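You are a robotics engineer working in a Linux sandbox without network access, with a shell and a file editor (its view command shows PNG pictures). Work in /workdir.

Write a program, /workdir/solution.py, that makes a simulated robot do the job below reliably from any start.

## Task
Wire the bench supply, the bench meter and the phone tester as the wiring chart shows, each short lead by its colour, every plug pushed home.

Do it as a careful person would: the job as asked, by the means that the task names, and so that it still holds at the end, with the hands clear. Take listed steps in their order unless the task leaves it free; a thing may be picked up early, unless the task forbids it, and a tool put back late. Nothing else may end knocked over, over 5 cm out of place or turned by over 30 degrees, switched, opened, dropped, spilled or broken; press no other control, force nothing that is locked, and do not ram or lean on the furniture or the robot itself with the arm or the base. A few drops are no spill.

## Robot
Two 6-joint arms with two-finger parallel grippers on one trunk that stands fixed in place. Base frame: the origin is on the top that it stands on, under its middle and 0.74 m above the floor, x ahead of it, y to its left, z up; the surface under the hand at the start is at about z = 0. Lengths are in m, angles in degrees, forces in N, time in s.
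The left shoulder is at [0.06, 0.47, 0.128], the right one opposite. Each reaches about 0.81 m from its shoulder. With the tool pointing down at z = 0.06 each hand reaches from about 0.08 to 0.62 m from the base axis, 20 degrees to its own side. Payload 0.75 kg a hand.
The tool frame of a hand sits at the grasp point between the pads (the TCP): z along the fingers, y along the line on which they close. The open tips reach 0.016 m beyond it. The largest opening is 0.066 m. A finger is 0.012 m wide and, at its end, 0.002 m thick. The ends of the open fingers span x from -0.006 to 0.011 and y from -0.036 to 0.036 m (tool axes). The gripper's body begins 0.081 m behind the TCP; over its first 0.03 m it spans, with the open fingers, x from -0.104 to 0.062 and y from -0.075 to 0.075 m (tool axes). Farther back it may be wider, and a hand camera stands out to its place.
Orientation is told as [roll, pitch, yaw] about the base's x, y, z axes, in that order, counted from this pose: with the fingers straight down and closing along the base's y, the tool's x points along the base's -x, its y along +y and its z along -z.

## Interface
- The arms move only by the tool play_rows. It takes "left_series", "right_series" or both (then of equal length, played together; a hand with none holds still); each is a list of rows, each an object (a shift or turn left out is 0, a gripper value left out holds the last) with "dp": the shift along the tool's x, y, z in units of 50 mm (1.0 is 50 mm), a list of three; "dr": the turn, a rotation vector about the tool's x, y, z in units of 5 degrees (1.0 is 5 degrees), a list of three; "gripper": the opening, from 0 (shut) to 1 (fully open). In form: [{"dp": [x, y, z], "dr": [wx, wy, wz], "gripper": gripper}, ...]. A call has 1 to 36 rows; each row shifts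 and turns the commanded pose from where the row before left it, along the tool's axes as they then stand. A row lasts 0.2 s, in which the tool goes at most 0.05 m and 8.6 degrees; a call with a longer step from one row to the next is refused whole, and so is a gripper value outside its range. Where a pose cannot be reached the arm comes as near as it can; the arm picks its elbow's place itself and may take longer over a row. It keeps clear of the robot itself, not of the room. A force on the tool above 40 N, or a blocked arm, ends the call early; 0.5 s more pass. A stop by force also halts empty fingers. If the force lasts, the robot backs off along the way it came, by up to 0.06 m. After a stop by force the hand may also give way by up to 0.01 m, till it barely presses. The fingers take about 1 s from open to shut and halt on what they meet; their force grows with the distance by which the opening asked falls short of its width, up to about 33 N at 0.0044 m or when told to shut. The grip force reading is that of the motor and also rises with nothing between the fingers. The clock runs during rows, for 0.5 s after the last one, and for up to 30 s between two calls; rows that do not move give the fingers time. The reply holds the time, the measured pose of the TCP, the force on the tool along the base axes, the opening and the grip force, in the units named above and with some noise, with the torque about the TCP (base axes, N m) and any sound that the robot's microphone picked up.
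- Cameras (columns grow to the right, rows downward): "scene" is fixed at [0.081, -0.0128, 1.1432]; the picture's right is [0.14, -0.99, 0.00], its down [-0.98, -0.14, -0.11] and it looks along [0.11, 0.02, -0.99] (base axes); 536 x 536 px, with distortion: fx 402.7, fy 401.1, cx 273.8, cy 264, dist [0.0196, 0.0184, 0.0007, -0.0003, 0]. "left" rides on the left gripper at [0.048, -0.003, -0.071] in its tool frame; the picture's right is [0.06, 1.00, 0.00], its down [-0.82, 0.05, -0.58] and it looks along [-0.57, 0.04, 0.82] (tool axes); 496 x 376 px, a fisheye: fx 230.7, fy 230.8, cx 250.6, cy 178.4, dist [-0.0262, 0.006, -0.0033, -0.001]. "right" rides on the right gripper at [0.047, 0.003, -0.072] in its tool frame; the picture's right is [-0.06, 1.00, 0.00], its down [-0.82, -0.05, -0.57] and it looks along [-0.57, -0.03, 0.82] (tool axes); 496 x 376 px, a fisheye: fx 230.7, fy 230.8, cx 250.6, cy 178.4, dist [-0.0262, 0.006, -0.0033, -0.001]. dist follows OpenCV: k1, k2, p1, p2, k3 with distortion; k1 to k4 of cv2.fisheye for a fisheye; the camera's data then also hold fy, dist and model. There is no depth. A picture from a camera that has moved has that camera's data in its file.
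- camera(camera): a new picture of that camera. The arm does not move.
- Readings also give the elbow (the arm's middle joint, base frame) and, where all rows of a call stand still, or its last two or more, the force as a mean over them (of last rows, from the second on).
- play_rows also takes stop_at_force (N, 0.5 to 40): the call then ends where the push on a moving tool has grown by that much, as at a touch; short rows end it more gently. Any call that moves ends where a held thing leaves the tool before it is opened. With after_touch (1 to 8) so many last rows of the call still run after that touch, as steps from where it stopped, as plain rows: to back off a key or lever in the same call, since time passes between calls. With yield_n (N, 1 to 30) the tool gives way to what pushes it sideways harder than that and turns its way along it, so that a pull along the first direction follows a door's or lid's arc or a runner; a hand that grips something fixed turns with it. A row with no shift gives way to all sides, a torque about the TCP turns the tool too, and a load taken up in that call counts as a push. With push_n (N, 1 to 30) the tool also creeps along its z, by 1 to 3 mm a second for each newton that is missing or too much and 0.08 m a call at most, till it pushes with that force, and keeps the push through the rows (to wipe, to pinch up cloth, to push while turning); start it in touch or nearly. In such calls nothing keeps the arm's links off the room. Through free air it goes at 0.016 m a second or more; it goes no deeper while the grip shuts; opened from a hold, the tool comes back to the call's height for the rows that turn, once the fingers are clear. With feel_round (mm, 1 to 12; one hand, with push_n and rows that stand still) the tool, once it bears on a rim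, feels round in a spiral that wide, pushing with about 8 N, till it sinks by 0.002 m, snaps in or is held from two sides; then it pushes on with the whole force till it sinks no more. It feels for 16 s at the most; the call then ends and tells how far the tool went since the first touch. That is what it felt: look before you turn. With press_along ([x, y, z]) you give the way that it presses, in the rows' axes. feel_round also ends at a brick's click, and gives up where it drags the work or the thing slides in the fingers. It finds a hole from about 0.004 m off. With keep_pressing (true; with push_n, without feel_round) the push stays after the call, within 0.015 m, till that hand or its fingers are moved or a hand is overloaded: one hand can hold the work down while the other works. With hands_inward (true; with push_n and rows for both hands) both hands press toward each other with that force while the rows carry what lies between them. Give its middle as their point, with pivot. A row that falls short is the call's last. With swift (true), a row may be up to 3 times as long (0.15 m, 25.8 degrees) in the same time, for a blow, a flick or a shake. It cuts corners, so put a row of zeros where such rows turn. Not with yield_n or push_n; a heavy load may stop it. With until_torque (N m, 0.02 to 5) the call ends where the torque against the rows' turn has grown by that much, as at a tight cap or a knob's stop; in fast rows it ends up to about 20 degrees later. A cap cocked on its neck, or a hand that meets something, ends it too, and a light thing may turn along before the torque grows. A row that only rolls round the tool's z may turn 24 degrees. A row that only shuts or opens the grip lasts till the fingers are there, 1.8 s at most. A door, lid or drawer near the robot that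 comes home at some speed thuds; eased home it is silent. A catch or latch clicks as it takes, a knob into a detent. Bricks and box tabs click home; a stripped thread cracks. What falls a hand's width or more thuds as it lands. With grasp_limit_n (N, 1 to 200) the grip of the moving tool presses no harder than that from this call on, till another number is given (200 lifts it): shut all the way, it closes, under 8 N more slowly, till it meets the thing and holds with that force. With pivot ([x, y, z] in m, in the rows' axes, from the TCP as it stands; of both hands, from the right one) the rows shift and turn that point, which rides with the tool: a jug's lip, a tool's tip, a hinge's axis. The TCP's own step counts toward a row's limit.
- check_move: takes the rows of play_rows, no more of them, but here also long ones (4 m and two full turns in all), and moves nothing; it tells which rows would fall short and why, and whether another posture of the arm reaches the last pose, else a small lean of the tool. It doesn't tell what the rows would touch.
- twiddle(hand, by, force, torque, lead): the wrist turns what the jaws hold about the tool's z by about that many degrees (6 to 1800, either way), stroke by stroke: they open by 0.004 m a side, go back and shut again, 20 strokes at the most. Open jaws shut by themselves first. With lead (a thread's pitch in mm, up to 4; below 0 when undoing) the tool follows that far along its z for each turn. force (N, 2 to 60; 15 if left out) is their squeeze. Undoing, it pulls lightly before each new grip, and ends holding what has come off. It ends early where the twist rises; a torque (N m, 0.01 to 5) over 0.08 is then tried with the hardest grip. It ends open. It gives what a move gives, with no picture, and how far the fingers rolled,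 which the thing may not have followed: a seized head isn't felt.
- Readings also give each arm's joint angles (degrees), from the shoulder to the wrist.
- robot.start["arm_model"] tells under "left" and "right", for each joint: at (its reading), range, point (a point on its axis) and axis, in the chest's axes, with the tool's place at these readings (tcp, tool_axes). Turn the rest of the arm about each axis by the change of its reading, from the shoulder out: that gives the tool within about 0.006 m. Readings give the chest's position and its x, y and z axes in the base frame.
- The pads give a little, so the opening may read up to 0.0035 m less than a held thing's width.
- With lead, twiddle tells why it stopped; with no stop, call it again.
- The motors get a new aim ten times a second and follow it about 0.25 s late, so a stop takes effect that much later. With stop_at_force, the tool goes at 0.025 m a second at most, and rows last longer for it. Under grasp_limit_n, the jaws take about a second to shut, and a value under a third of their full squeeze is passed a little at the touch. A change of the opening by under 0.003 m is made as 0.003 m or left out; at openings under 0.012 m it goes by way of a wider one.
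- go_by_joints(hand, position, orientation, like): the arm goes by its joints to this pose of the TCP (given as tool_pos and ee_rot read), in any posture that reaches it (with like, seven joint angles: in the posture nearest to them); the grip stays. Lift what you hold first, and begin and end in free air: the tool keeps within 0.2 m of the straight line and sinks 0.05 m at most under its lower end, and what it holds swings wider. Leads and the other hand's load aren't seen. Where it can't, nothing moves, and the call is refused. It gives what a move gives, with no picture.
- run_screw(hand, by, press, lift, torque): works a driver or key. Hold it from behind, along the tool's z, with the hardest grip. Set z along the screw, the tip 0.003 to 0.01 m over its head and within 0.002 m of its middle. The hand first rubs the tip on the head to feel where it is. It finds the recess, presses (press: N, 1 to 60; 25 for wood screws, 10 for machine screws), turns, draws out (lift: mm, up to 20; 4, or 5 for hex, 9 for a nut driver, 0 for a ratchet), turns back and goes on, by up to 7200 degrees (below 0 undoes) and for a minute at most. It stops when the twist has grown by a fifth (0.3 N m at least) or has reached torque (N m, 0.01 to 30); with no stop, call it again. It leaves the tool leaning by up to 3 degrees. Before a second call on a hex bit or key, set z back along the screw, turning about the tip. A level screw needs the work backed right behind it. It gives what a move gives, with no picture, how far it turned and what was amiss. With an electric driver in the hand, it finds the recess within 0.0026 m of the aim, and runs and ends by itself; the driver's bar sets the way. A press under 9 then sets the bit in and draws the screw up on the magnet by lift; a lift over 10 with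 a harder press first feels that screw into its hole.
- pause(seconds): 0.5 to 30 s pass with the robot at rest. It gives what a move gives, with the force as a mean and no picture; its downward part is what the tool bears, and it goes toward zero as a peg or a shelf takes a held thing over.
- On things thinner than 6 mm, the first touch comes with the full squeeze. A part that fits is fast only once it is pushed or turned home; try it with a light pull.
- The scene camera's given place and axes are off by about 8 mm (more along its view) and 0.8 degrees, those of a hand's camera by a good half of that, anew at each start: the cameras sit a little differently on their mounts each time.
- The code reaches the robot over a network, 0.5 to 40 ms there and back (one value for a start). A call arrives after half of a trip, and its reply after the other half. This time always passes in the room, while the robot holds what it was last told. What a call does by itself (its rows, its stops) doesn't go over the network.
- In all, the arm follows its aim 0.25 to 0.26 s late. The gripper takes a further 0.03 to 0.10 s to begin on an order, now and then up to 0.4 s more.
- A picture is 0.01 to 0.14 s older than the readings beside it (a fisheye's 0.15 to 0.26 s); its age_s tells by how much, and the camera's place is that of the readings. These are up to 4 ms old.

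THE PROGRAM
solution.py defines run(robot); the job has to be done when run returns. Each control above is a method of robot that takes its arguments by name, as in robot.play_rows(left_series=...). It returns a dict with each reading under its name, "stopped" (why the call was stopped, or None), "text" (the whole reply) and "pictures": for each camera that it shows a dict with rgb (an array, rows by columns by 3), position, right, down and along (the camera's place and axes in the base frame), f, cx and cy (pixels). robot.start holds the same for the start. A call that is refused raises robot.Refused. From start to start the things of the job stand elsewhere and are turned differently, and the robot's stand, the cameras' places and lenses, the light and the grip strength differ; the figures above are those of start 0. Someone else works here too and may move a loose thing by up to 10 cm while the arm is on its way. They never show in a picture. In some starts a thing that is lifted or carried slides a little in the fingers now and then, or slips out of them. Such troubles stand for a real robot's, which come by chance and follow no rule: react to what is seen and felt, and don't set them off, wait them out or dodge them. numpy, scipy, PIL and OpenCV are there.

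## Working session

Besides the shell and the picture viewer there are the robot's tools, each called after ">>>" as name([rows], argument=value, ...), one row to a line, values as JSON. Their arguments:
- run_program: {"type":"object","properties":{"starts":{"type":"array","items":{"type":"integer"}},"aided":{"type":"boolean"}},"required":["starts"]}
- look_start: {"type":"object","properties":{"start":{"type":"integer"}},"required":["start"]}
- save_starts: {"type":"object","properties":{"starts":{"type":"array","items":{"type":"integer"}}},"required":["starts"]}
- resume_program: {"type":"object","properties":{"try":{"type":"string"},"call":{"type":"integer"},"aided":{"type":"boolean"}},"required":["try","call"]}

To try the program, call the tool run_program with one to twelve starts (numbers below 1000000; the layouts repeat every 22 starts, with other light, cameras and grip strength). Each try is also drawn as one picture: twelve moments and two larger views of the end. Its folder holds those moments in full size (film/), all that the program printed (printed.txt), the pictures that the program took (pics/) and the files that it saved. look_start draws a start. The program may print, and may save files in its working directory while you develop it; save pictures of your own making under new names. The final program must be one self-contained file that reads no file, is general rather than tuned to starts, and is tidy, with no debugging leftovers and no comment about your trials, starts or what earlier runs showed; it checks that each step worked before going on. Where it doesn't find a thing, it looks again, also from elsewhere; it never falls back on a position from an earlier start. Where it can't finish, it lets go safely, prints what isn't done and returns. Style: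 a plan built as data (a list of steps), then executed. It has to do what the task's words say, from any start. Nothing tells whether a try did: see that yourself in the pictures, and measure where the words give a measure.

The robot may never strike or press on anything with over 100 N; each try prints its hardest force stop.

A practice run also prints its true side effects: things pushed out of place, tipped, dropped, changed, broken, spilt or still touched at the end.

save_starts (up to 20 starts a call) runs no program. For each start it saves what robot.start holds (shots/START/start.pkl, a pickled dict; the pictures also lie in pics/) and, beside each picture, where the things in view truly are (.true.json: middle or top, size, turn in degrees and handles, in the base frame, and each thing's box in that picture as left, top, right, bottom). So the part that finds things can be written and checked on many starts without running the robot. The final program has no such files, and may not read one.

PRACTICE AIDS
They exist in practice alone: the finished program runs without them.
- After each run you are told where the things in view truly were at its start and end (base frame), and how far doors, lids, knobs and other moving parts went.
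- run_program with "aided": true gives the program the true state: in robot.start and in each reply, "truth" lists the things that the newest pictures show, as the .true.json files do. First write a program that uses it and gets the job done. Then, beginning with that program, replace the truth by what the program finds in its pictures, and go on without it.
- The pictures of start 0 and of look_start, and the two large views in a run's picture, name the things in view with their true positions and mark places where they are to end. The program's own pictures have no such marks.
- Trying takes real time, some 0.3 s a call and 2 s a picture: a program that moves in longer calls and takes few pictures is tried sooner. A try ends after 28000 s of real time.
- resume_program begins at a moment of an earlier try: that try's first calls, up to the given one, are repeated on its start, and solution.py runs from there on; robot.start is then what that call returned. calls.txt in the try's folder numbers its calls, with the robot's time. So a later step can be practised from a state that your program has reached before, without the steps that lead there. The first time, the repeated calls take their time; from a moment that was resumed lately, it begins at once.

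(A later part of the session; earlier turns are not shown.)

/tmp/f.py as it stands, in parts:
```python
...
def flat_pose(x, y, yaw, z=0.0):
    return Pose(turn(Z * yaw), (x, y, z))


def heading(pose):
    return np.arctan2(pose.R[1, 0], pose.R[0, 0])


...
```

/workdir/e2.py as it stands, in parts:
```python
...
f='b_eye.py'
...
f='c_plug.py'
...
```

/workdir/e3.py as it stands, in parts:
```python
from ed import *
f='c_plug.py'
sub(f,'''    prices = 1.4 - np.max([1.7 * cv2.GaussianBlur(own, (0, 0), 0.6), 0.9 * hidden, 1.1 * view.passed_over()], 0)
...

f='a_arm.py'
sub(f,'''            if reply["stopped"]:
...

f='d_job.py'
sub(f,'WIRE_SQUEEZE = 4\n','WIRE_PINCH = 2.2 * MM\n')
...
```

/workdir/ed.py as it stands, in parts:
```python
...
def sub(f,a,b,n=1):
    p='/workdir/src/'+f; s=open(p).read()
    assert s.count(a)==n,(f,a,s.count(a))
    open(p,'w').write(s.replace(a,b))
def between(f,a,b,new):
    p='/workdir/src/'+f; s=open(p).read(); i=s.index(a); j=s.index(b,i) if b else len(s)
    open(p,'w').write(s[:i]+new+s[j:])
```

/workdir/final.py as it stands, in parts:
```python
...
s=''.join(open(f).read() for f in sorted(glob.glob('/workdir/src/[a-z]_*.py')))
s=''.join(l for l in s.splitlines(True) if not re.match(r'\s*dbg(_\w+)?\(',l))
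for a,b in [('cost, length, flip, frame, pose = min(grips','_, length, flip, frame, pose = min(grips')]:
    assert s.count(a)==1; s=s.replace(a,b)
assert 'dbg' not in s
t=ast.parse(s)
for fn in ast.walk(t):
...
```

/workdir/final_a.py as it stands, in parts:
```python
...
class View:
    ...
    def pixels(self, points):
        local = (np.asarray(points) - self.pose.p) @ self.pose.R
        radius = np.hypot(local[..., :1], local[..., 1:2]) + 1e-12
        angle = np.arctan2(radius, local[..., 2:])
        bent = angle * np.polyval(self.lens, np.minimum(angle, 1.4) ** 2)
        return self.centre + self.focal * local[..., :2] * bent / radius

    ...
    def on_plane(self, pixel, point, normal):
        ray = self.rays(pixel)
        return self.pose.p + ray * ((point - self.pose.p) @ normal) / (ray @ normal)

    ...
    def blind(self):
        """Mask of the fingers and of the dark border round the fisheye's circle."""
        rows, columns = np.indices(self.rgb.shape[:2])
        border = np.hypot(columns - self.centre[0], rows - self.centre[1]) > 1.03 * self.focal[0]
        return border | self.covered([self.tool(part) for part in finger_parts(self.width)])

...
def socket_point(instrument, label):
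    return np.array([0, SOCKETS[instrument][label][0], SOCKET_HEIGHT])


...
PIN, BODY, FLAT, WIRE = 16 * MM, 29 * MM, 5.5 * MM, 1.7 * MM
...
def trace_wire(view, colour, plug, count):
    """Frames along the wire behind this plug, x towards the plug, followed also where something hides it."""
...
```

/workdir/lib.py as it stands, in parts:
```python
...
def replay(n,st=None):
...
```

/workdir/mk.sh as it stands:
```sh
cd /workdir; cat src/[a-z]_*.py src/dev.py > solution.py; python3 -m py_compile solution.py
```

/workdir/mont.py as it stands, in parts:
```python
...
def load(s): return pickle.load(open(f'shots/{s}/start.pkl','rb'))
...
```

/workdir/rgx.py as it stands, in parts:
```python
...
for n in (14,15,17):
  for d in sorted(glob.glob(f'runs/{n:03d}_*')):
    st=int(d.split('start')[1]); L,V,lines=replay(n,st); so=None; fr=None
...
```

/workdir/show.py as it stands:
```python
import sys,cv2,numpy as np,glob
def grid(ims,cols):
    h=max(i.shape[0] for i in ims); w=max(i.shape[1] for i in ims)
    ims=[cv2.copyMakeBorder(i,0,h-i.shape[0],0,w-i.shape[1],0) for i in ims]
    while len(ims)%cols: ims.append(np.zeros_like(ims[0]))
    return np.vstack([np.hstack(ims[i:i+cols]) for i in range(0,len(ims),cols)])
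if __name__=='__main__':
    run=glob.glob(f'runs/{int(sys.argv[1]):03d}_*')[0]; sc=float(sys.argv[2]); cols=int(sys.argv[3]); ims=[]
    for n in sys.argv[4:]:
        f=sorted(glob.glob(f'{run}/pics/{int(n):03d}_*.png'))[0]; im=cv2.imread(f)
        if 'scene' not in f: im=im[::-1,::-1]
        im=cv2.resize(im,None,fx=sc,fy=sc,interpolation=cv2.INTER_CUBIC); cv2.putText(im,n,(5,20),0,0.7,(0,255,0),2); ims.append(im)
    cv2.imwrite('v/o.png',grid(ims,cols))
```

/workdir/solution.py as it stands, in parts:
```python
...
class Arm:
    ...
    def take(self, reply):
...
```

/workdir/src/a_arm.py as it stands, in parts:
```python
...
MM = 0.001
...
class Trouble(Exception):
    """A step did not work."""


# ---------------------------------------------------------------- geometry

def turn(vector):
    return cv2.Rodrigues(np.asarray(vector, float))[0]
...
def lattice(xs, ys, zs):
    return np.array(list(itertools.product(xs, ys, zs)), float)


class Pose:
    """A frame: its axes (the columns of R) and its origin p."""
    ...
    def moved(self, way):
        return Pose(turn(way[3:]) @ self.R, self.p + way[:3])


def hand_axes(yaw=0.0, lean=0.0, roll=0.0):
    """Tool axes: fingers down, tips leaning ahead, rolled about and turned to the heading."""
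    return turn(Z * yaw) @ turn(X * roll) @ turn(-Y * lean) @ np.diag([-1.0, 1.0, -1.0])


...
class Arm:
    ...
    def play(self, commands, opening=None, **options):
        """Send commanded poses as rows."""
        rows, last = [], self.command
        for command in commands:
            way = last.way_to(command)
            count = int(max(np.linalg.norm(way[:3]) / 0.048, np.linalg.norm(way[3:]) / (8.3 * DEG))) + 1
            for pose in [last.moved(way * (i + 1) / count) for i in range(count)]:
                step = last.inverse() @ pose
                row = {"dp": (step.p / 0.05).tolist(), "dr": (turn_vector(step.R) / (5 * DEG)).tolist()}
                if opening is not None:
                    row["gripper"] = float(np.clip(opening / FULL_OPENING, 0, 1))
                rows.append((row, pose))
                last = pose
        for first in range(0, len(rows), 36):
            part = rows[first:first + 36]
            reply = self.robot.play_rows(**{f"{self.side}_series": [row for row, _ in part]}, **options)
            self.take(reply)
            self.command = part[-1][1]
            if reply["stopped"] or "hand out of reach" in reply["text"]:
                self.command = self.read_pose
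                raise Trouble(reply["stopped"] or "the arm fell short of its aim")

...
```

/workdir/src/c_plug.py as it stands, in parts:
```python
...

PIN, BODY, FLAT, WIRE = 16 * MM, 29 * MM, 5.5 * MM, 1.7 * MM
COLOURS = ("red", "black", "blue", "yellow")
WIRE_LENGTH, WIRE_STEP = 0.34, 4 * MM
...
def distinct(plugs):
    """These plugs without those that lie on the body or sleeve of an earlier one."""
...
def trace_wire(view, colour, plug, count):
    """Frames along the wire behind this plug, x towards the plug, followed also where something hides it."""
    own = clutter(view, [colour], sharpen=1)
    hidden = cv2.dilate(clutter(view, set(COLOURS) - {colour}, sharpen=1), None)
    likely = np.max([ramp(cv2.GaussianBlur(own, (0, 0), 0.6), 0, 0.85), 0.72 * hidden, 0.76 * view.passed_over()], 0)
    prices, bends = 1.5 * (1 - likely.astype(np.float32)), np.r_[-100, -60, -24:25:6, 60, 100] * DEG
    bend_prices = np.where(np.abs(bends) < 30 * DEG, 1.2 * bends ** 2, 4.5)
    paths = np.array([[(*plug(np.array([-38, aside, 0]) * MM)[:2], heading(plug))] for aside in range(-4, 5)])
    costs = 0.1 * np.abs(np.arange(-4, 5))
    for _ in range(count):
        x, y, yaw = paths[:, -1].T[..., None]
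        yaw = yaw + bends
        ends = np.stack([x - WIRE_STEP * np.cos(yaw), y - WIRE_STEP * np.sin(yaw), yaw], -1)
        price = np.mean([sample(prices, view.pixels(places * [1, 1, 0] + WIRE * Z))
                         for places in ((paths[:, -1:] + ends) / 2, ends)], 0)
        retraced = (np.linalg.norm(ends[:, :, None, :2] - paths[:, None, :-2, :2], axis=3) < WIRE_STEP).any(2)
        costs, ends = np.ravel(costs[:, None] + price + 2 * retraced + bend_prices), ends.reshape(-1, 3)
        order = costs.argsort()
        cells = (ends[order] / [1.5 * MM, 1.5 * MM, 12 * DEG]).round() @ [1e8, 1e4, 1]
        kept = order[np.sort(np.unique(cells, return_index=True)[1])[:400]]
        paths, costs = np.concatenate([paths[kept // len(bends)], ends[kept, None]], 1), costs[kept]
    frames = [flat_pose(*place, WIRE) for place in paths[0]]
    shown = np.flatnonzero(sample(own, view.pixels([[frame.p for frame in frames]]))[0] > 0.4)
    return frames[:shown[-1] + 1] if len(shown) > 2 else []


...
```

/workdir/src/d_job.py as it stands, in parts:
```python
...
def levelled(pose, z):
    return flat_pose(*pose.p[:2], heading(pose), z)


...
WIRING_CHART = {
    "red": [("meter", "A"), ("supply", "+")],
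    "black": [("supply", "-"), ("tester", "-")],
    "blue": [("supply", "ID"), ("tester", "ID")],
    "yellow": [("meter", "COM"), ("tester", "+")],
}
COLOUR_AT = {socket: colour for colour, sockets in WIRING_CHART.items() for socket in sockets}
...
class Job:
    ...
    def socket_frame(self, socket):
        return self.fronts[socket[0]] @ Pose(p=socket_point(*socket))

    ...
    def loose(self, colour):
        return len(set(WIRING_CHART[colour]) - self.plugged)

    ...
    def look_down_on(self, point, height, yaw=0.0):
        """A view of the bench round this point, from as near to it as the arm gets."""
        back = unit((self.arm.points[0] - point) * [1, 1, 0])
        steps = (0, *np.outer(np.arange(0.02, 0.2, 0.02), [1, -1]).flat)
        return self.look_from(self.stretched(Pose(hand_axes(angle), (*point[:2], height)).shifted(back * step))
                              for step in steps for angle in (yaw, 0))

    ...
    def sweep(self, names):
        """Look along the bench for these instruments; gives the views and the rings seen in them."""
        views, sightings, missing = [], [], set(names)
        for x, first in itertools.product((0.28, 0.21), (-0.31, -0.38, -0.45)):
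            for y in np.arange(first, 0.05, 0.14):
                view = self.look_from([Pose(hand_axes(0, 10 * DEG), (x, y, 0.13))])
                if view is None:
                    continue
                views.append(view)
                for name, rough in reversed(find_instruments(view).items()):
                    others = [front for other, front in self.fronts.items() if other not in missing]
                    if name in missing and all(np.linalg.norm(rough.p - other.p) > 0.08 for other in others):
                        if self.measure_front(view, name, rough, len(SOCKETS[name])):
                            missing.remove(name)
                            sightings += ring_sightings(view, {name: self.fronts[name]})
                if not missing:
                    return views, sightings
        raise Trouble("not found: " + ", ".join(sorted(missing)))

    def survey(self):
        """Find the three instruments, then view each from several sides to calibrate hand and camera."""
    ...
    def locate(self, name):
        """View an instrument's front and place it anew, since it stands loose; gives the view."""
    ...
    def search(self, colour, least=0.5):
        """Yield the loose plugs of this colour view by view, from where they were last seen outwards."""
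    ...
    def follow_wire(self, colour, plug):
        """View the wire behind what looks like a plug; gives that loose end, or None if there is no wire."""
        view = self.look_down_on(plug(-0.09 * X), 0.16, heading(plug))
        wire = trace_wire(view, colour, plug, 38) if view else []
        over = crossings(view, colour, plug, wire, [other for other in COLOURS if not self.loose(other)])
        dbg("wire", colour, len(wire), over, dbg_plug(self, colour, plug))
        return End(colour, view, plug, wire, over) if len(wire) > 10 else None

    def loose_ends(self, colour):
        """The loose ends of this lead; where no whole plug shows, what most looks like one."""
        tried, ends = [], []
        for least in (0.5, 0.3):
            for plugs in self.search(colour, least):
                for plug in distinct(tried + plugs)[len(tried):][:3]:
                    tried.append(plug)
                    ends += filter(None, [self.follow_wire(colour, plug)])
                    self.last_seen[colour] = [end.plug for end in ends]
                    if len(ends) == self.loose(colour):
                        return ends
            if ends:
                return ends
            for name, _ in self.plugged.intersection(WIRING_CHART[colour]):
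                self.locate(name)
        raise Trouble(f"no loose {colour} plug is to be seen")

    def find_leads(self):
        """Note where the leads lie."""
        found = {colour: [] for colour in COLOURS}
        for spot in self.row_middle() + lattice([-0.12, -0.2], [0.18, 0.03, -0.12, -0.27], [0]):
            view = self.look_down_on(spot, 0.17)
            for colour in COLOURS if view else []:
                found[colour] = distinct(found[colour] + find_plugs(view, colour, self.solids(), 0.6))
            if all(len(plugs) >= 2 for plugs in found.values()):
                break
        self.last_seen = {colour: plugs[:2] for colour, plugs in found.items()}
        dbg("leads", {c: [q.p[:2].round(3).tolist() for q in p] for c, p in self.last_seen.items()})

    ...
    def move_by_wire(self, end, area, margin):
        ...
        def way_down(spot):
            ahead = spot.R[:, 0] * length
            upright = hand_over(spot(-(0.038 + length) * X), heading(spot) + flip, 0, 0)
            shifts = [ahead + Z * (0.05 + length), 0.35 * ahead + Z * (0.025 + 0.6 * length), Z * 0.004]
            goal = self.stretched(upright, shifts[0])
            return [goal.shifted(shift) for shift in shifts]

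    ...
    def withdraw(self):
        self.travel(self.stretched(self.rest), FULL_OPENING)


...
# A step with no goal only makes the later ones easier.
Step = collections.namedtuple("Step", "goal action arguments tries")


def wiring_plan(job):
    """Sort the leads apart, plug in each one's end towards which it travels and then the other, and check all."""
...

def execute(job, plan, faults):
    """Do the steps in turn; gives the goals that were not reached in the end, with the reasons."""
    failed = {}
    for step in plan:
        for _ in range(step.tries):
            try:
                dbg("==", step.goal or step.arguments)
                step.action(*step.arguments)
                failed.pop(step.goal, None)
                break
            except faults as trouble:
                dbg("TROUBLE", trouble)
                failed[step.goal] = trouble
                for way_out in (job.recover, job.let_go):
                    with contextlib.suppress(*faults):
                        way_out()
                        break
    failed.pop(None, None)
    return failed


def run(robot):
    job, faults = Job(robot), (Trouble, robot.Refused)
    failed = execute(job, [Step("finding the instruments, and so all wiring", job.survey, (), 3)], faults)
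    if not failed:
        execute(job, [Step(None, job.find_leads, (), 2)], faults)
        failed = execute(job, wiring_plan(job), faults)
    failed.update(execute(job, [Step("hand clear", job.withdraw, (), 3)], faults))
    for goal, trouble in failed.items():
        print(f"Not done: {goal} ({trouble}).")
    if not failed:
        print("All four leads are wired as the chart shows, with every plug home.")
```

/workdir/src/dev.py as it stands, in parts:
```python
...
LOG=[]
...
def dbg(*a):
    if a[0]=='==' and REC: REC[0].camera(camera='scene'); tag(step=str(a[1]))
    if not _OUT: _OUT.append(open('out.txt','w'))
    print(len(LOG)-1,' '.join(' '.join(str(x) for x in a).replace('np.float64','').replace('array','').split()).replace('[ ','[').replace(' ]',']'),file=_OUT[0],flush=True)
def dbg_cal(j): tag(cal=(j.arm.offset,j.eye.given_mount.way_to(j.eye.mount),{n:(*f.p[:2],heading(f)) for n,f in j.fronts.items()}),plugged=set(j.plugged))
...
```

View /workdir/v/o.png

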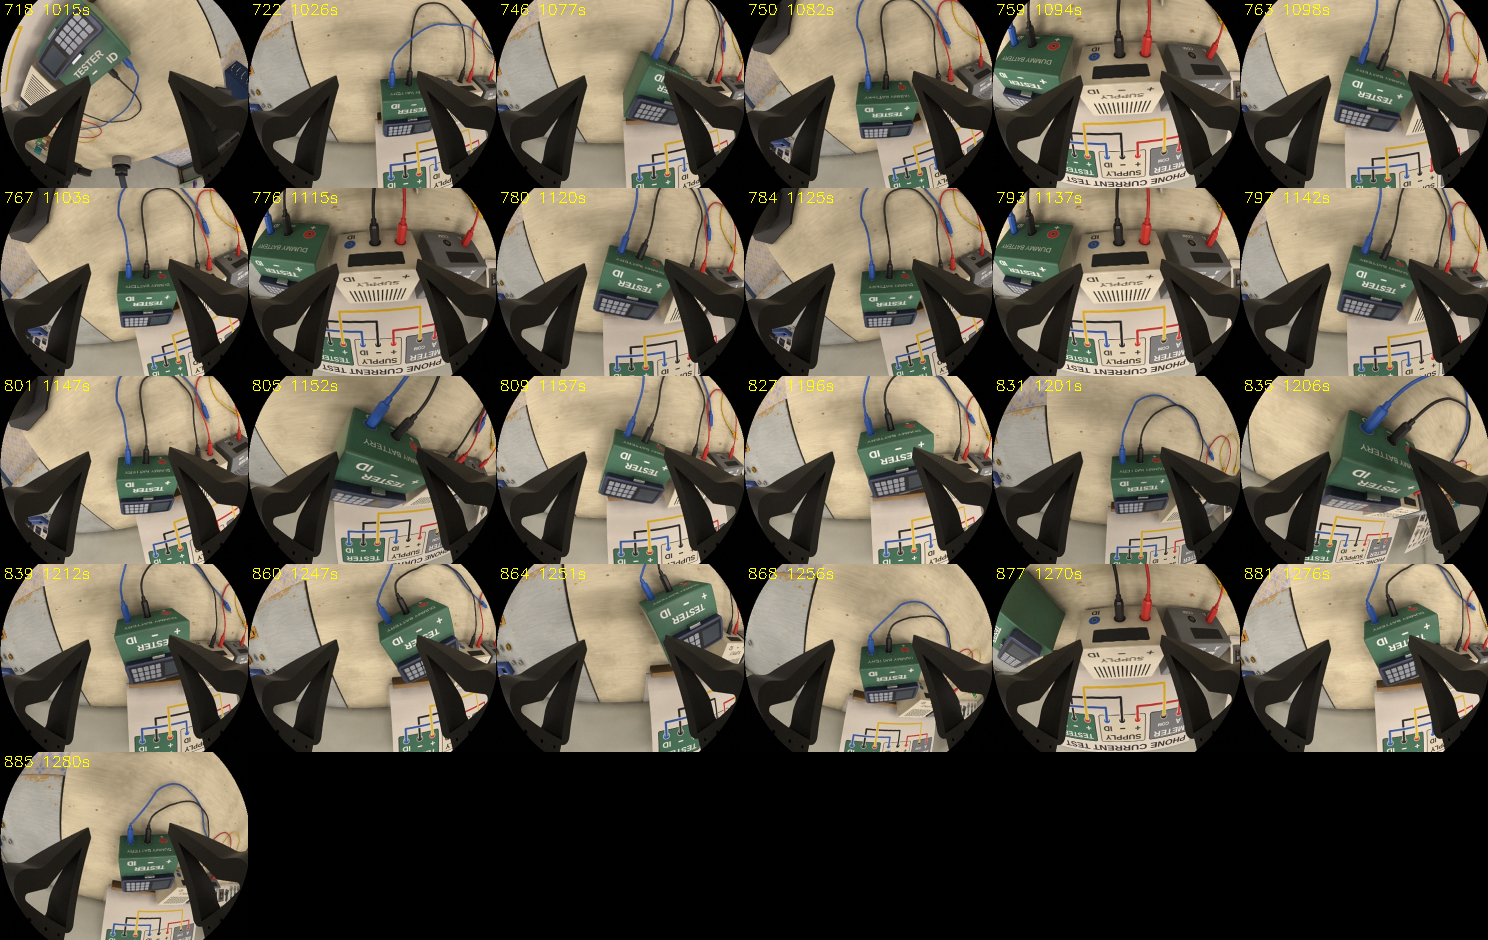

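```bash
cd /workdir && cat ed.py; cat src/resume.py src/exp3.py; cat lib.py; cat final.py; grep -l "not found" runs/0*/out.txt | head; grep -c "no loose" runs/0{18,19,20,21,22,23,24}*/out.txt 2>/dev/null | grep -v ":0"
```

```text
import sys
def sub(f,a,b,n=1):
    p='/workdir/src/'+f; s=open(p).read()
    assert s.count(a)==n,(f,a,s.count(a))
    open(p,'w').write(s.replace(a,b))
def between(f,a,b,new):
    p='/workdir/src/'+f; s=open(p).read(); i=s.index(a); j=s.index(b,i) if b else len(s)
    open(p,'w').write(s[:i]+new+s[j:])

def restore(robot,folder,call):
    L=pickle.load(open(f'/workdir/runs/{folder}/log.pkl','rb'))[:call+1]
    r=Rec(robot); REC.append(r); r.start=L[0]['r']; j=Job(r)
    c=[l for l in L if 'cal' in l][-1]
    j.arm.offset=c['cal'][0]; j.eye.mount=j.eye.given_mount.moved(c['cal'][1]); j.fronts={n:flat_pose(*v) for n,v in c['cal'][2].items()}; j.plugged=set(c['plugged'])
    j.arm.take(r.pause(seconds=0.5)); j.arm.command=j.arm.read_pose
    p=[l for l in L if 'plug' in l]
    if 9*MM<j.arm.width<11.5*MM:
        col,R,q=p[-1]['plug']; j.held_colour=col; j.held=j.gripped=j.arm.pose.inverse()@Pose(R,q); j.gripped=between_pads(j.gripped)
    return j

def _run(r):
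    folder,call=next((f,c) for f,c,t in CASES if abs(t-r.start['clock'])<3)
    j=restore(r._r,folder,call); REC.pop(0); j.snapped=set(j.plugged); LOG[:]=[dict(name='start',r=j.arm.robot.start)]; dbg_cal(j)
    j.rest=Pose(hand_axes(),(.3,-.39,.32))
    for l in pickle.load(open(f'/workdir/runs/{folder}/log.pkl','rb'))[call:][::-1]:
        if 'plug' in l and l['plug'][2][2]<.02: j.last_seen[l['plug'][0]]=[Pose(*l['plug'][1:])]
    plan=[s for s in wiring_plan(j)[:11] if s.goal and s.arguments[0] not in j.plugged]
    print(execute(j,plan,(Trouble,r.Refused)))
    for n in j.fronts: j.locate(n)
    j.withdraw(); dbg('==','end')
import glob,pickle,time,sys
for _f in sorted(glob.glob('/workdir/src/[a-z]_*.py')): exec(compile(open(_f).read(),_f,'exec'))
np.set_printoptions(suppress=True,linewidth=200)
from show import grid
def loadlog(n,s=None): return pickle.load(open(glob.glob(f'/workdir/runs/{n:03d}_start{"*" if s is None else s}/log.pkl')[0],'rb'))
def setup(L,start=None):
    class R: pass
    R.start=start or L[0]['r']
    arm=Arm(R,'right'); eye=Eye(R,arm); V={}
    for i,l in enumerate(L):
        if 'clock' in l['r']: arm.take(l['r'])
        elif 'right' in l['r'].get('pictures',{}): V[i]=eye.place(View(l['r']['pictures']['right'],arm.q,arm.width)); V[i].truth=l['r'].get('truth'); V[i].l=l
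    return arm,eye,V
def usecal(st,arm,eye,V):
    o,m,F=pickle.load(open('/workdir/cal.pkl','rb'))[st]; arm.offset=o; eye.mount=eye.given_mount.moved(m)
    for v in V.values(): eye.place(v)
    return {n:flat_pose(*f) for n,f in F.items()}
def crop(v,c,r,z,pts=(),label='',gamma=1,ry=None):
    ry=ry or r; c=np.round(c).astype(int); im=cv2.copyMakeBorder((255*(v.rgb/255)**gamma).astype(np.uint8),200,200,200,200,0)[c[1]+200-ry:c[1]+200+ry,c[0]+200-r:c[0]+200+r,::-1]
    im=cv2.resize(im,None,fx=z,fy=z,interpolation=cv2.INTER_CUBIC)
    for P,col in zip(pts,[(0,255,0),(255,0,255),(0,255,255),(255,255,0)]):
        for p in np.reshape(P,(-1,2)): cv2.circle(im,tuple((((p-c+[r,ry]+.5)*z-.5)*16).astype(int)),16,col,-1,cv2.LINE_AA,4)
    im=im[::-1,::-1].copy(); cv2.putText(im,str(label),(3,14),0,0.45,(0,255,0),1); return im
def replay(n,st=None):
    L=loadlog(n,st); arm,eye,V=setup(L); o,m,_=next(l['cal'] for l in L if 'cal' in l); arm.offset=o; eye.mount=eye.given_mount.moved(m); F={}; P=set()
    for i,l in enumerate(L):
        if 'cal' in l: F={k:flat_pose(*f) for k,f in l['cal'][2].items()}; P=l['plugged']
        if i in V:
            v=eye.place(V[i]); v.fronts=F; v.plugged=P
            if 'plug' in l: v.colour=l['plug'][0]; v.plug=Pose(*l['plug'][1:])
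    lines=[l.strip() for l in open(glob.glob(f'/workdir/runs/{n:03d}_start{"*" if st is None else st}/out.txt')[0])]
    return L,V,[(int(l.split()[0]),l) for l in lines if l[:1].isdigit()]
def mmdeg(w): return (w/np.repeat([MM,DEG],3)).round(1)
def whole(v,label='',z=1,pts=(),gamma=.8): return crop(v,(248,188),248,z,pts,label,gamma,188)
def dbg(*a): print(*a)
def dbg_plug(*a): return ''
import glob,re,ast,sys
s=''.join(open(f).read() for f in sorted(glob.glob('/workdir/src/[a-z]_*.py')))
s=''.join(l for l in s.splitlines(True) if not re.match(r'\s*dbg(_\w+)?\(',l))
for a,b in [('cost, length, flip, frame, pose = min(grips','_, length, flip, frame, pose = min(grips')]:
    assert s.count(a)==1; s=s.replace(a,b)
assert 'dbg' not in s
t=ast.parse(s)
for fn in ast.walk(t):
    if isinstance(fn,ast.FunctionDef):
        st={n.id for n in ast.walk(fn) if isinstance(n,ast.Name) and isinstance(n.ctx,ast.Store)}|{a.arg for a in fn.args.args}
        ld={n.id for n in ast.walk(fn) if isinstance(n,ast.Name) and isinstance(n.ctx,ast.Load)}
        if st-ld-{'_','self'}: print('unused',fn.name,st-ld-{'_','self'})
        if len(re.findall(r'\b'+fn.name+r'\b',s))<2 and not fn.name.startswith('__'): print('uncalled',fn.name)
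for n in set(re.findall(r'\b[A-Z][A-Z_]{2,}\b',s)):
    if len(re.findall(r'\b'+n+r'\b',s))<2: print('const',n)
for i,l in enumerate(s.splitlines(),1):
    if len(l)>120: print('long',i,len(l),l.strip()[:70])
open(sys.argv[1] if len(sys.argv)>1 else '/workdir/solution.py','w').write(s); print(len(s.splitlines()),'lines')
runs/012_start16/out.txt
runs/013_start17/out.txt
runs/017_start5/out.txt
```

```bash
cd /workdir && cat runs/025_start132/pics/005_right.json; cat sm.py; cat pr.py; cat sc.py; df -h /workdir | tail -1; du -sh runs
```

```text
{"position": [0.2203, -0.3073, 0.1911], "right": [0.0588, 0.9982, 0.0059], "down": [0.7064, -0.0459, 0.7063], "along": [0.7054, -0.0373, -0.7079], "f": 230.7, "cx": 250.6, "cy": 178.4, "fy": 230.8, "dist": [-0.0262, 0.006, -0.0033, -0.001], "model": "fisheye", "age_s": 0.194}import sys,glob,re,os
for d in sorted(glob.glob(f'/workdir/runs/{int(sys.argv[1]):03d}_*'),key=lambda d:int(d.split('start')[1])):
    if len(sys.argv)>2 and d.split('start')[1] not in sys.argv[2:]: continue
    if not os.path.exists(d+'/out.txt'): print(d,'no out'); continue
    T=open(d+'/out.txt').read().splitlines()
    c=lambda w:sum(1 for l in T if re.match(r'\d+ '+w,l))
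    print(d.split('/')[-1],T[-1],'| snaps',sum('snap' in l for l in T),'sights',c('ring'),'pushes',c('push'),'grasps',c('grasp'),'pulls',c('pull'),'searches',c('search'))
    cur='';n=0;last=None
    for l in T:
        if ' == ' in l: cur=l.split(' == ')[1].replace('plug home in ','')
        if 'TROUBLE' in l or 'Traceback' in l or 'HEARD' in l:
            key=l.split(' ',1)[1][:40]
            if key==last: print('    ..',l.split()[0],end='') if n<14 else None; n+=0.5; continue
            last=key; n+=1
            if n<14: print('\n   ',cur,':',l[:130] if 'Trace' not in l else l[-200:],end='')
    print()
import re,sys,glob,numpy as np
num=lambda s:[float(x) for x in re.findall(r'-?\d+\.?\d*',s)]
for d in sorted(glob.glob(f'/workdir/runs/{int(sys.argv[1]):03d}_*')):
    if len(sys.argv)>2 and d.split('start')[1] not in sys.argv[2:]: continue
    print(d.split('start')[1],end=''); n=0; h=None
    for l in open(d+'/out.txt'):
        w=l.split()
        if len(w)<2: continue
        if w[1]=='==': so=w[-2][0]+w[-1]
        if w[1]=='held': h0=h; h=num(l)
        if w[1]=='probe': n+=1; p=num(l)
        if w[1]=='ring' and n: print(f'\n {w[0]} {so} n{n} d{p[1]} dz{num(l)[3]} true{h[10] if len(h)>10 else ""} pitch {h0[6]}>{h[6]} tries',end=''); n=0
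        if w[1]=='try': print(f' {num(l)[2]}',end='')
        if w[1]=='TROUBLE': print(' T',end=''); n=0
        if 'snap' in l: print(f' snapz {num(l)[5]}',end='')
    print()
# python3 sc.py RUN starts(comma) step-indices(comma)  scene pictures at step beginnings
from lib import *
n=int(sys.argv[1]); ims=[]; z=float(sys.argv[4]) if len(sys.argv)>4 else 1.2
want=sys.argv[3].split(',')
for st in map(int,sys.argv[2].split(',')):
    L=loadlog(n,st); S=[(i,l) for i,l in enumerate(L) if 'step' in l]; U=[s for k,s in enumerate(S) if k==0 or s[1]['step']!=S[k-1][1]['step']]
    for w in want:
        if int(w)>=len(U): ims.append(np.zeros_like(ims[-1])); continue
        i,l=U[int(w)]; p=l['r']['pictures']['scene']; R=np.stack([p[k] for k in('right','down','along')],1)
        G=np.stack(np.broadcast_arrays(np.arange(.47,.03,-.0028/z)[:,None],np.arange(.17,-.55,-.0028/z)[None],0.),-1); c=(G-p['position'])@R
        im=sample(p['rgb'][...,::-1].copy(),c[...,:2]/c[...,2:]*p['f']+[p['cx'],p['cy']],cv2.INTER_CUBIC)
        cv2.putText(im,f"{st} {i} {l['step'].replace('plug home in ','')[:20]}",(2,11),0,.4,(0,255,0),1); ims.append(im)
cv2.imwrite('v/o.png',grid(ims,len(want)*(2 if len(want)<3 else 1)))
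/dev/vda        252G   14G   68G  17% /
12G	runs
```

```bash
cd /workdir && cat > t50.py <<'EOF'
from lib import *
import re,multiprocessing as mp
def one(a):
    n,st=a; L,V,T=replay(n,st); out=[]
    for k,(i,l) in enumerate(T):
        w=l.split()
        if w[1]=='wire' and i in V and hasattr(V[i],'plug') and int(w[3])>10:
            c=w[2]; plug=V[i].plug
            prev=max(j for j in V if j<i)
            for j in (prev,i):
                v=V[j]; so=[s for s in WIRING_CHART[c] if s in v.plugged]
                if len(so)!=1: continue
                fr=v.fronts[so[0][0]]@Pose(p=socket_point(*so[0]))
                rear=v.on_plane(v.pixels(fr(-38*MM*X)),WIRE*Z,Z)
                wire=trace_wire(v,c,Pose(fr.R,rear)@Pose(p=38*MM*X),110)
                tail=plug(-38*MM*X); d=[np.linalg.norm((f.p-tail)[:2]) for f in wire] or [9]
                px=v.pixels(fr(-38*MM*X)).astype(int); vis=0<px[0]<496 and 0<px[1]<376 and not v.blind()[px[1],px[0]]
                out.append((n,st,j,c,vis,len(wire),int(np.argmin(d)),round(min(d)/MM)))
    return out
A=[(n,int(d.split('start')[1])) for n in (21,24) for d in glob.glob(f'runs/{n:03d}_*')]
with mp.Pool(4) as p: R=sum(p.map(one,A),[])
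for r in R:
    if r[4]: print(r[:4],r[5:],end=' | ')
print(len(R))
EOF
nproc; time python3 t50.py
```

```text
2
(21, 104, 339, 'red') (106, 94, 1) | (21, 104, 343, 'red') (18, 17, 221) | (21, 104, 482, 'black') (43, 42, 175) | (21, 104, 670, 'blue') (111, 102, 1) | (21, 115, 374, 'red') (26, 24, 251) | (21, 115, 764, 'blue') (111, 100, 1) | (21, 88, 315, 'red') (106, 94, 2) | (21, 88, 319, 'red') (48, 47, 163) | (21, 88, 458, 'black') (107, 94, 1) | (21, 88, 462, 'black') (43, 42, 177) | (21, 88, 656, 'blue') (110, 99, 1) | (21, 88, 837, 'yellow') (13, 12, 226) | (21, 89, 375, 'red') (109, 97, 2) | (21, 89, 409, 'red') (106, 94, 2) | (21, 89, 552, 'black') (106, 93, 2) | (21, 89, 556, 'black') (48, 47, 164) | (21, 89, 720, 'blue') (107, 95, 0) | (21, 89, 724, 'blue') (24, 23, 222) | (21, 89, 864, 'yellow') (103, 90, 6) | (21, 89, 896, 'yellow') (95, 84, 1) | (21, 89, 900, 'yellow') (99, 87, 4) | (21, 107, 393, 'red') (104, 92, 1) | (21, 107, 535, 'black') (105, 92, 1) | (21, 107, 708, 'blue') (111, 100, 1) | (21, 107, 712, 'blue') (111, 100, 1) | (21, 105, 349, 'red') (108, 96, 1) | (21, 105, 535, 'black') (106, 94, 1) | (21, 90, 362, 'red') (109, 97, 1) | (21, 90, 397, 'red') (53, 52, 152) | (21, 90, 401, 'red') (34, 33, 186) | (21, 90, 542, 'black') (59, 58, 138) | (21, 90, 546, 'black') (37, 36, 188) | (21, 90, 719, 'blue') (86, 75, 0) | (21, 91, 329, 'red') (107, 95, 2) | (21, 91, 516, 'black') (108, 95, 1) | (21, 91, 664, 'blue') (0, 0, 9000) | (21, 91, 690, 'blue') (103, 93, 2) | (21, 95, 328, 'red') (107, 95, 2) | (21, 95, 561, 'black') (108, 96, 2) | (21, 119, 465, 'black') (106, 94, 1) | (21, 119, 687, 'blue') (111, 100, 1) | (21, 118, 338, 'red') (108, 96, 2) | (24, 124, 322, 'red') (46, 45, 155) | (24, 124, 326, 'red') (47, 45, 156) | (24, 124, 462, 'black')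 (5, 4, 311) | (24, 120, 295, 'red') (48, 47, 159) | (24, 120, 431, 'black') (7, 6, 286) | (24, 120, 588, 'blue') (0, 0, 9000) | (24, 125, 410, 'red') (49, 48, 154) | (24, 125, 414, 'red') (41, 14, 148) | (24, 125, 555, 'black') (106, 93, 2) | (24, 131, 304, 'red') (105, 94, 1) | (24, 131, 308, 'red') (12, 11, 240) | (24, 131, 447, 'black') (106, 94, 2) | (24, 121, 299, 'red') (20, 0, 272) | (24, 121, 303, 'red') (0, 0, 9000) | (24, 121, 439, 'black') (107, 95, 1) | (24, 121, 616, 'blue') (111, 110, 41) | (24, 130, 314, 'red') (107, 95, 1) | (24, 130, 496, 'black') (64, 52, 1) | (24, 130, 500, 'black') (102, 89, 0) | (24, 130, 739, 'blue') (110, 102, 1) | (24, 130, 769, 'blue') (102, 90, 1) | (24, 130, 773, 'blue') (98, 86, 2) | (24, 122, 302, 'red') (48, 47, 157) | (24, 122, 472, 'black') (110, 98, 2) | (24, 122, 509, 'black') (110, 98, 1) | (24, 116, 323, 'red') (5, 3, 298) | (24, 116, 476, 'black') (5, 4, 296) | (24, 116, 513, 'black') (108, 96, 2) | (24, 117, 338, 'red') (13, 3, 290) | (24, 123, 344, 'red') (17, 0, 328) | (24, 123, 377, 'red') (44, 43, 165) | (24, 123, 381, 'red') (35, 14, 160) | (24, 123, 520, 'black') (50, 49, 159) | (24, 123, 709, 'blue') (0, 0, 9000) | (24, 123, 713, 'blue') (28, 27, 207) | (24, 123, 744, 'blue') (0, 0, 9000) | (24, 123, 748, 'blue') (27, 26, 214) | (24, 128, 484, 'black') (0, 0, 9000) | (24, 128, 523, 'black') (109, 96, 1) | (24, 129, 394, 'red') (104, 93, 2) | (24, 129, 552, 'black') (106, 93, 0) | 250
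real	2m18.152s
user	4m8.896s
sys	0m21.476s
```

```bash
cd /workdir && cat > e6.py <<'EOF'
from ed import *
between('d_job.py','    def loose_ends(self, colour):','    def find_leads(self):','''    def shown_ends(self, colour, least):
        """The loose ends of this lead of whose plugs at least this share shows."""
        tried, ends = [], []
        for plugs in self.search(colour, least):
            for plug in distinct(tried + plugs)[len(tried):][:3]:
                tried.append(plug)
                ends += filter(None, [self.follow_wire(colour, plug)])
                if len(ends) == self.loose(colour):
                    return ends
        return ends

    def hidden_ends(self, socket):
        """The loose end of the lead that sits in this socket, found by following its whole wire from there."""
        self.locate(socket[0])
        frame, colour = self.socket_frame(socket), COLOUR_AT[socket]
        for spot in frame(lattice([-0.14, -0.2], [0.07, -0.07, 0, 0.15, -0.15], [0])):
            view = self.look_down_on(spot, 0.19)
            if view is None:
                continue
            tail = view.on_plane(view.pixels(frame(-TAIL * X)), WIRE * Z, Z)
            wire = trace_wire(view, colour, Pose(frame.R, tail) @ Pose(p=TAIL * X), 108)
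            dbg("from socket", colour, len(wire))
            if len(wire) * WIRE_STEP > WIRE_LENGTH:
                end = self.follow_wire(colour, levelled(wire[-10] @ flat_pose(-TAIL, 0, np.pi), FLAT))
                if end:
                    return [end]
        return []

    def loose_ends(self, colour):
        """The loose ends of this lead; where no whole plug shows, the end of its wire or what most looks like one."""
        sockets = self.plugged.intersection(WIRING_CHART[colour])
        ends = self.shown_ends(colour, 0.5) or (self.hidden_ends(*sockets) if sockets else self.shown_ends(colour, 0.3))
        if not ends:
            raise Trouble(f"no loose {colour} plug is to be seen")
        self.last_seen[colour] = [end.plug for end in ends]
        return ends

''')
sub('c_plug.py','PIN, BODY, FLAT, WIRE = 16 * MM, 29 * MM, 5.5 * MM, 1.7 * MM','PIN, BODY, TAIL, FLAT, WIRE = 16 * MM, 29 * MM, 38 * MM, 5.5 * MM, 1.7 * MM')
sub('c_plug.py','(*plug(np.array([-38, aside, 0]) * MM)[:2], heading(plug))','(*plug([-TAIL, aside * MM, 0])[:2], heading(plug))')
sub('d_job.py','spot(-(0.038 + length) * X)','spot(-(TAIL + length) * X)')
sub('a_arm.py','''    """A step did not work."""
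''','''    """A step did not work."""


class Hazard(Trouble):
    """The arm has run into something, or no longer knows where an instrument stands."""
''')
sub('a_arm.py','''                raise Trouble(reply["stopped"] or "the arm fell short of its aim")''','''                raise Hazard(reply["stopped"]) if reply["stopped"] else Trouble("the arm fell short of its aim")''')
sub('d_job.py','raise Trouble("not found: "','raise Hazard("not found: "')
between('d_job.py','def execute(job, plan, faults):','def run(robot):','''def execute(job, plan, faults):
    """Do the steps in turn, giving up after a few hazards; gives the goals that were not reached, with the reasons."""
    failed, hazards = {step.goal: "given up before its turn" for step in plan}, 0
    for step in plan:
        for _ in range(step.tries):
            if hazards > MOST_HAZARDS:
                break
            try:
                dbg("==", step.goal or step.arguments)
                step.action(*step.arguments)
                failed.pop(step.goal, None)
                break
            except faults as trouble:
                dbg("TROUBLE", trouble)
                failed[step.goal] = trouble
                hazards += isinstance(trouble, Hazard)
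                for way_out in (job.recover, job.let_go):
                    with contextlib.suppress(*faults):
                        way_out()
                        break
    failed.pop(None, None)
    return failed


''')
sub('d_job.py','''Step = collections.namedtuple("Step", "goal action arguments tries")
''','''Step = collections.namedtuple("Step", "goal action arguments tries")
MOST_HAZARDS = 3
''')
EOF
python3 e6.py && python3 final.py /tmp/f.py
cat > src/exp4.py <<'EOF'

def _run(r):
    j=Job(r); j.rest=Pose(hand_axes(),(.3,-.39,.32)); F=(Trouble,r.Refused)
    j.plugged={("meter","A"),("supply","+"),("supply","-"),("tester","-"),("tester","ID")}; j.snapped=set(j.plugged)
    c=pickle.load(open('/workdir/cal132.pkl','rb'))
    j.arm.offset=c[0]; j.eye.mount=j.eye.given_mount.moved(c[1]); j.fronts={n:flat_pose(*v) for n,v in c[2].items()}; dbg_cal(j)
    plan=[s for s in wiring_plan(j)[:11] if s.goal and s.arguments[0] not in j.plugged]
    print(execute(j,plan,F))
    for n in j.fronts: j.locate(n)
    j.withdraw(); dbg('==','end')
EOF
cat > src/exp5.py <<'EOF'

def _run(r):
    j=Job(r); j.survey()
EOF
sh mk.sh; cat src/exp5.py >> solution.py
```

```text
const INTER_LINEAR
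const MORPH_CLOSE
1507 lines
```

>>> run_program(starts=[132])

```text
start 132: the program ran to its end; ended at 63 s after 48 calls; force stops 0; side effects: none; picture: runs/026_start132/film.png
truly, at the start (base frame, m): short yellow lead middle [0.249, -0.005, 0.003]; yellow test plug middle [0.36, 0.031, 0.006], turned -99.0 degrees; yellow test plug middle [0.348, -0.081, 0.006], turned -101.0 degrees; short blue lead middle [0.225, -0.106, 0.003]; blue test plug middle [0.322, -0.034, 0.006], turned -80.0 degrees; blue test plug middle [0.339, -0.145, 0.006], turned -82.0 degrees; short red lead middle [0.189, -0.166, 0.004]; red test plug middle [0.297, -0.112, 0.006], turned -91.0 degrees; red test plug middle [0.295, -0.224, 0.006], turned -91.0 degrees; short black lead middle [0.229, -0.289, 0.003]; black test plug middle [0.349, -0.289, 0.006], turned -118.0 degrees; black test plug middle [0.297, -0.389, 0.006], turned -118.0 degrees; teal sleeve middle [0.326, 0.485, 0.027], turned -78.0 degrees; power bank leaflet middle [0.575, 0.37, 0.133], turned -90.0 degrees; phone tester middle [0.455, -0.312, 0.047], turned -89.0 degrees; steel cradle middle [0.326, 0.37, 0.012], turned -90.0 degrees
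truly, at the end (base frame, m): short yellow lead middle [0.249, -0.005, 0.003]; yellow test plug middle [0.36, 0.031, 0.006], turned -99.0 degrees; yellow test plug middle [0.348, -0.081, 0.006], turned -101.0 degrees; short blue lead middle [0.225, -0.106, 0.003]; blue test plug middle [0.322, -0.034, 0.006], turned -80.0 degrees; blue test plug middle [0.339, -0.145, 0.006], turned -82.0 degrees; short red lead middle [0.189, -0.166, 0.004]; red test plug middle [0.297, -0.112, 0.006], turned -91.0 degrees; red test plug middle [0.295, -0.224, 0.006], turned -91.0 degrees; short black lead middle [0.229, -0.289, 0.003]; black test plug middle [0.349, -0.289, 0.006], turned -118.0 degrees; black test plug middle [0.297, -0.389, 0.006], turned -118.0 degrees; phone tester middle [0.455, -0.312, 0.047], turned -89.0 degrees; teal sleeve middle [0.326, 0.485, 0.027], turned -78.0 degrees; bench supply middle [0.461, -0.17, 0.04], turned -90.0 degrees; power bank leaflet middle [0.575, 0.37, 0.133], turned -90.0 degrees
```

```bash
cd /workdir && python3 -c "
import pickle
L=pickle.load(open('runs/026_start132/log.pkl','rb')); c=[l for l in L if 'cal' in l][-1]['cal']; pickle.dump(c,open('cal132.pkl','wb')); print(c)"
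sh mk.sh; cat src/exp4.py >> solution.py; sed -n 595,603p runs/025_start132/calls.txt
```

```text
(array([ 7.93397949e-09,  7.05205050e-03, -2.31865120e-03,  1.05745993e-02,
       -8.56767461e-03, -1.39085020e-02]), array([ 0.00171825, -0.00232102,  0.00595958, -0.00159018, -0.00146096,
        0.00282034]), {'tester': (np.float64(0.40132198395685503), np.float64(-0.31018483728190416), np.float64(0.03429719981246269)), 'supply': (np.float64(0.4063544612788241), np.float64(-0.16659280444544103), np.float64(0.005535350395729628)), 'meter': (np.float64(0.4057210036467419), np.float64(-0.03158180303439286), np.float64(-0.0009775280959464692))})
595 846.6 s go_by_joints
596 848.3 s play_rows
597 849.8 s play_rows
598 849.8 s camera
599 851.0 s go_by_joints
600 853.4 s play_rows
601 854.9 s play_rows
602 854.9 s camera
603 856.1 s go_by_joints
```

>>> resume_program(try="025_start132", call=601)

```text
start 132: the program ran to its end; ended at 855 s after 0 calls; force stops 0; side effects: none; picture: runs/027_start132/film.png
truly, at the start (base frame, m): short yellow lead middle [0.249, -0.005, 0.003]; yellow test plug middle [0.36, 0.031, 0.006], turned -99.0 degrees; yellow test plug middle [0.348, -0.081, 0.006], turned -101.0 degrees; short blue lead middle [0.225, -0.106, 0.003]; blue test plug middle [0.322, -0.034, 0.006], turned -80.0 degrees; blue test plug middle [0.339, -0.145, 0.006], turned -82.0 degrees; short red lead middle [0.189, -0.166, 0.004]; red test plug middle [0.297, -0.112, 0.006], turned -91.0 degrees; red test plug middle [0.295, -0.224, 0.006], turned -91.0 degrees; short black lead middle [0.229, -0.289, 0.003]; black test plug middle [0.349, -0.289, 0.006], turned -118.0 degrees; black test plug middle [0.297, -0.389, 0.006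], turned -118.0 degrees; teal sleeve middle [0.326, 0.485, 0.027], turned -78.0 degrees; power bank leaflet middle [0.575, 0.37, 0.133], turned -90.0 degrees; phone tester middle [0.455, -0.312, 0.047], turned -89.0 degrees; steel cradle middle [0.326, 0.37, 0.012], turned -90.0 degrees
truly, at the end (base frame, m): short yellow lead middle [0.262, -0.011, 0.004]; yellow test plug middle [0.331, 0.107, 0.006], turned -55.0 degrees; yellow test plug middle [0.325, 0.017, 0.008], turned -10.0 degrees; short blue lead middle [0.297, -0.209, 0.016]; blue test plug middle [0.317, -0.022, 0.006], turned -27.0 degrees; blue test plug middle [0.395, -0.346, 0.032], turned -90.0 degrees; short red lead middle [0.291, -0.079, 0.016]; red test plug middle [0.395, -0.016, 0.032], turned -90.0 degrees; red test plug middle [0.395, -0.134, 0.032], turned -90.0 degrees; short black lead middle [0.292, -0.24, 0.014]; black test plug middle [0.395, -0.169, 0.032], turned -90.0 degrees; black test plug middle [0.395, -0.311, 0.032], turned -90.0 degrees; bench supply middle [0.462, -0.17, 0.04], turned -90.0 degrees; bench meter middle [0.462, -0.036, 0.04], turned -90.0 degrees; phone tester middle [0.462, -0.311, 0.047], turned -90.0 degrees; teal sleeve middle [0.326, 0.485, 0.027], turned -78.0 degrees
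```

```bash
cd /workdir; ls runs | tail -3; cat runs/027_start132/out.txt; cat runs/027_start132/printed.txt
```

```text
025_start152
026_start132
027_start132
0 Traceback (most recent call last): File "solution.py", line 1567, in run try: REC.append(Rec(robot)); _run(REC[0]) ~~~~^^^^^^^^ File "solution.py", line 1572, in _run j=Job(r); j.rest=Pose(hand_axes(),(.3,-.39,.32)); F=(Trouble,r.Refused) File "solution.py", line 792, in __init__ self.eye = Eye(robot, self.arm) ~~~^^^^^^^^^^^^^^^^^ File "solution.py", line 490, in __init__ picture = robot.start["pictures"][arm.side] ~~~~~~~~~~~~~~~~~~~~~~~^^^^^^^^^^ KeyError: 'right'
0 END real s 0 cpu 1
```

```bash
cd /workdir && cat > src/exp4.py <<'EOF'

def _run(r):
    r.start=pickle.load(open('/workdir/runs/026_start132/log.pkl','rb'))[0]['r']; LOG[0]['r']=r.start
    j=Job(r); F=(Trouble,r.Refused)
    j.arm.take(r.pause(seconds=0.5)); j.arm.command=j.arm.read_pose
    j.plugged={("meter","A"),("supply","+"),("supply","-"),("tester","-"),("tester","ID")}; j.snapped=set(j.plugged)
    c=pickle.load(open('/workdir/cal132.pkl','rb'))
    j.arm.offset=c[0]; j.eye.mount=j.eye.given_mount.moved(c[1]); j.fronts={n:flat_pose(*v) for n,v in c[2].items()}; dbg_cal(j)
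    plan=[s for s in wiring_plan(j)[:11] if s.goal and s.arguments[0] not in j.plugged]
    print(execute(j,plan,F))
    for n in j.fronts: j.locate(n)
    j.withdraw(); dbg('==','end')
EOF
sh mk.sh; cat src/exp4.py >> solution.py
```

```text
(no output)
```

>>> resume_program(try="025_start132", call=601)

```text
start 132: the program ran to its end; ended at 1391 s after 375 calls; force stops 0; side effects: none; picture: runs/028_start132/film.png
truly, at the start (base frame, m): short yellow lead middle [0.249, -0.005, 0.003]; yellow test plug middle [0.36, 0.031, 0.006], turned -99.0 degrees; yellow test plug middle [0.348, -0.081, 0.006], turned -101.0 degrees; short blue lead middle [0.225, -0.106, 0.003]; blue test plug middle [0.322, -0.034, 0.006], turned -80.0 degrees; blue test plug middle [0.339, -0.145, 0.006], turned -82.0 degrees; short red lead middle [0.189, -0.166, 0.004]; red test plug middle [0.297, -0.112, 0.006], turned -91.0 degrees; red test plug middle [0.295, -0.224, 0.006], turned -91.0 degrees; short black lead middle [0.229, -0.289, 0.003]; black test plug middle [0.349, -0.289, 0.006], turned -118.0 degrees; black test plug middle [0.297, -0.389, 0.006], turned -118.0 degrees; teal sleeve middle [0.326, 0.485, 0.027], turned -78.0 degrees; power bank leaflet middle [0.575, 0.37, 0.133], turned -90.0 degrees; phone tester middle [0.455, -0.312, 0.047], turned -89.0 degrees; steel cradle middle [0.326, 0.37, 0.012], turned -90.0 degrees
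truly, at the end (base frame, m): short yellow lead middle [0.329, -0.175, 0.029]; yellow test plug middle [0.395, -0.056, 0.032], turned -90.0 degrees; yellow test plug middle [0.395, -0.275, 0.032], turned -91.0 degrees; short blue lead middle [0.292, -0.276, 0.014]; blue test plug middle [0.395, -0.205, 0.032], turned -90.0 degrees; blue test plug middle [0.395, -0.346, 0.032], turned -90.0 degrees; short red lead middle [0.311, -0.118, 0.021]; red test plug middle [0.395, -0.016, 0.032], turned -90.0 degrees; red test plug middle [0.395, -0.135, 0.032], turned -90.0 degrees; short black lead middle [0.292, -0.24, 0.014]; black test plug middle [0.395, -0.17, 0.032], turned -90.0 degrees; black test plug middle [0.395, -0.311, 0.032], turned -90.0 degrees; teal sleeve middle [0.326, 0.485, 0.027], turned -78.0 degrees; power bank leaflet middle [0.575, 0.37, 0.133], turned -90.0 degrees; phone tester middle [0.462, -0.311, 0.047], turned -90.0 degrees; steel cradle middle [0.326, 0.37, 0.012], turned -90.0 degrees
{}
```

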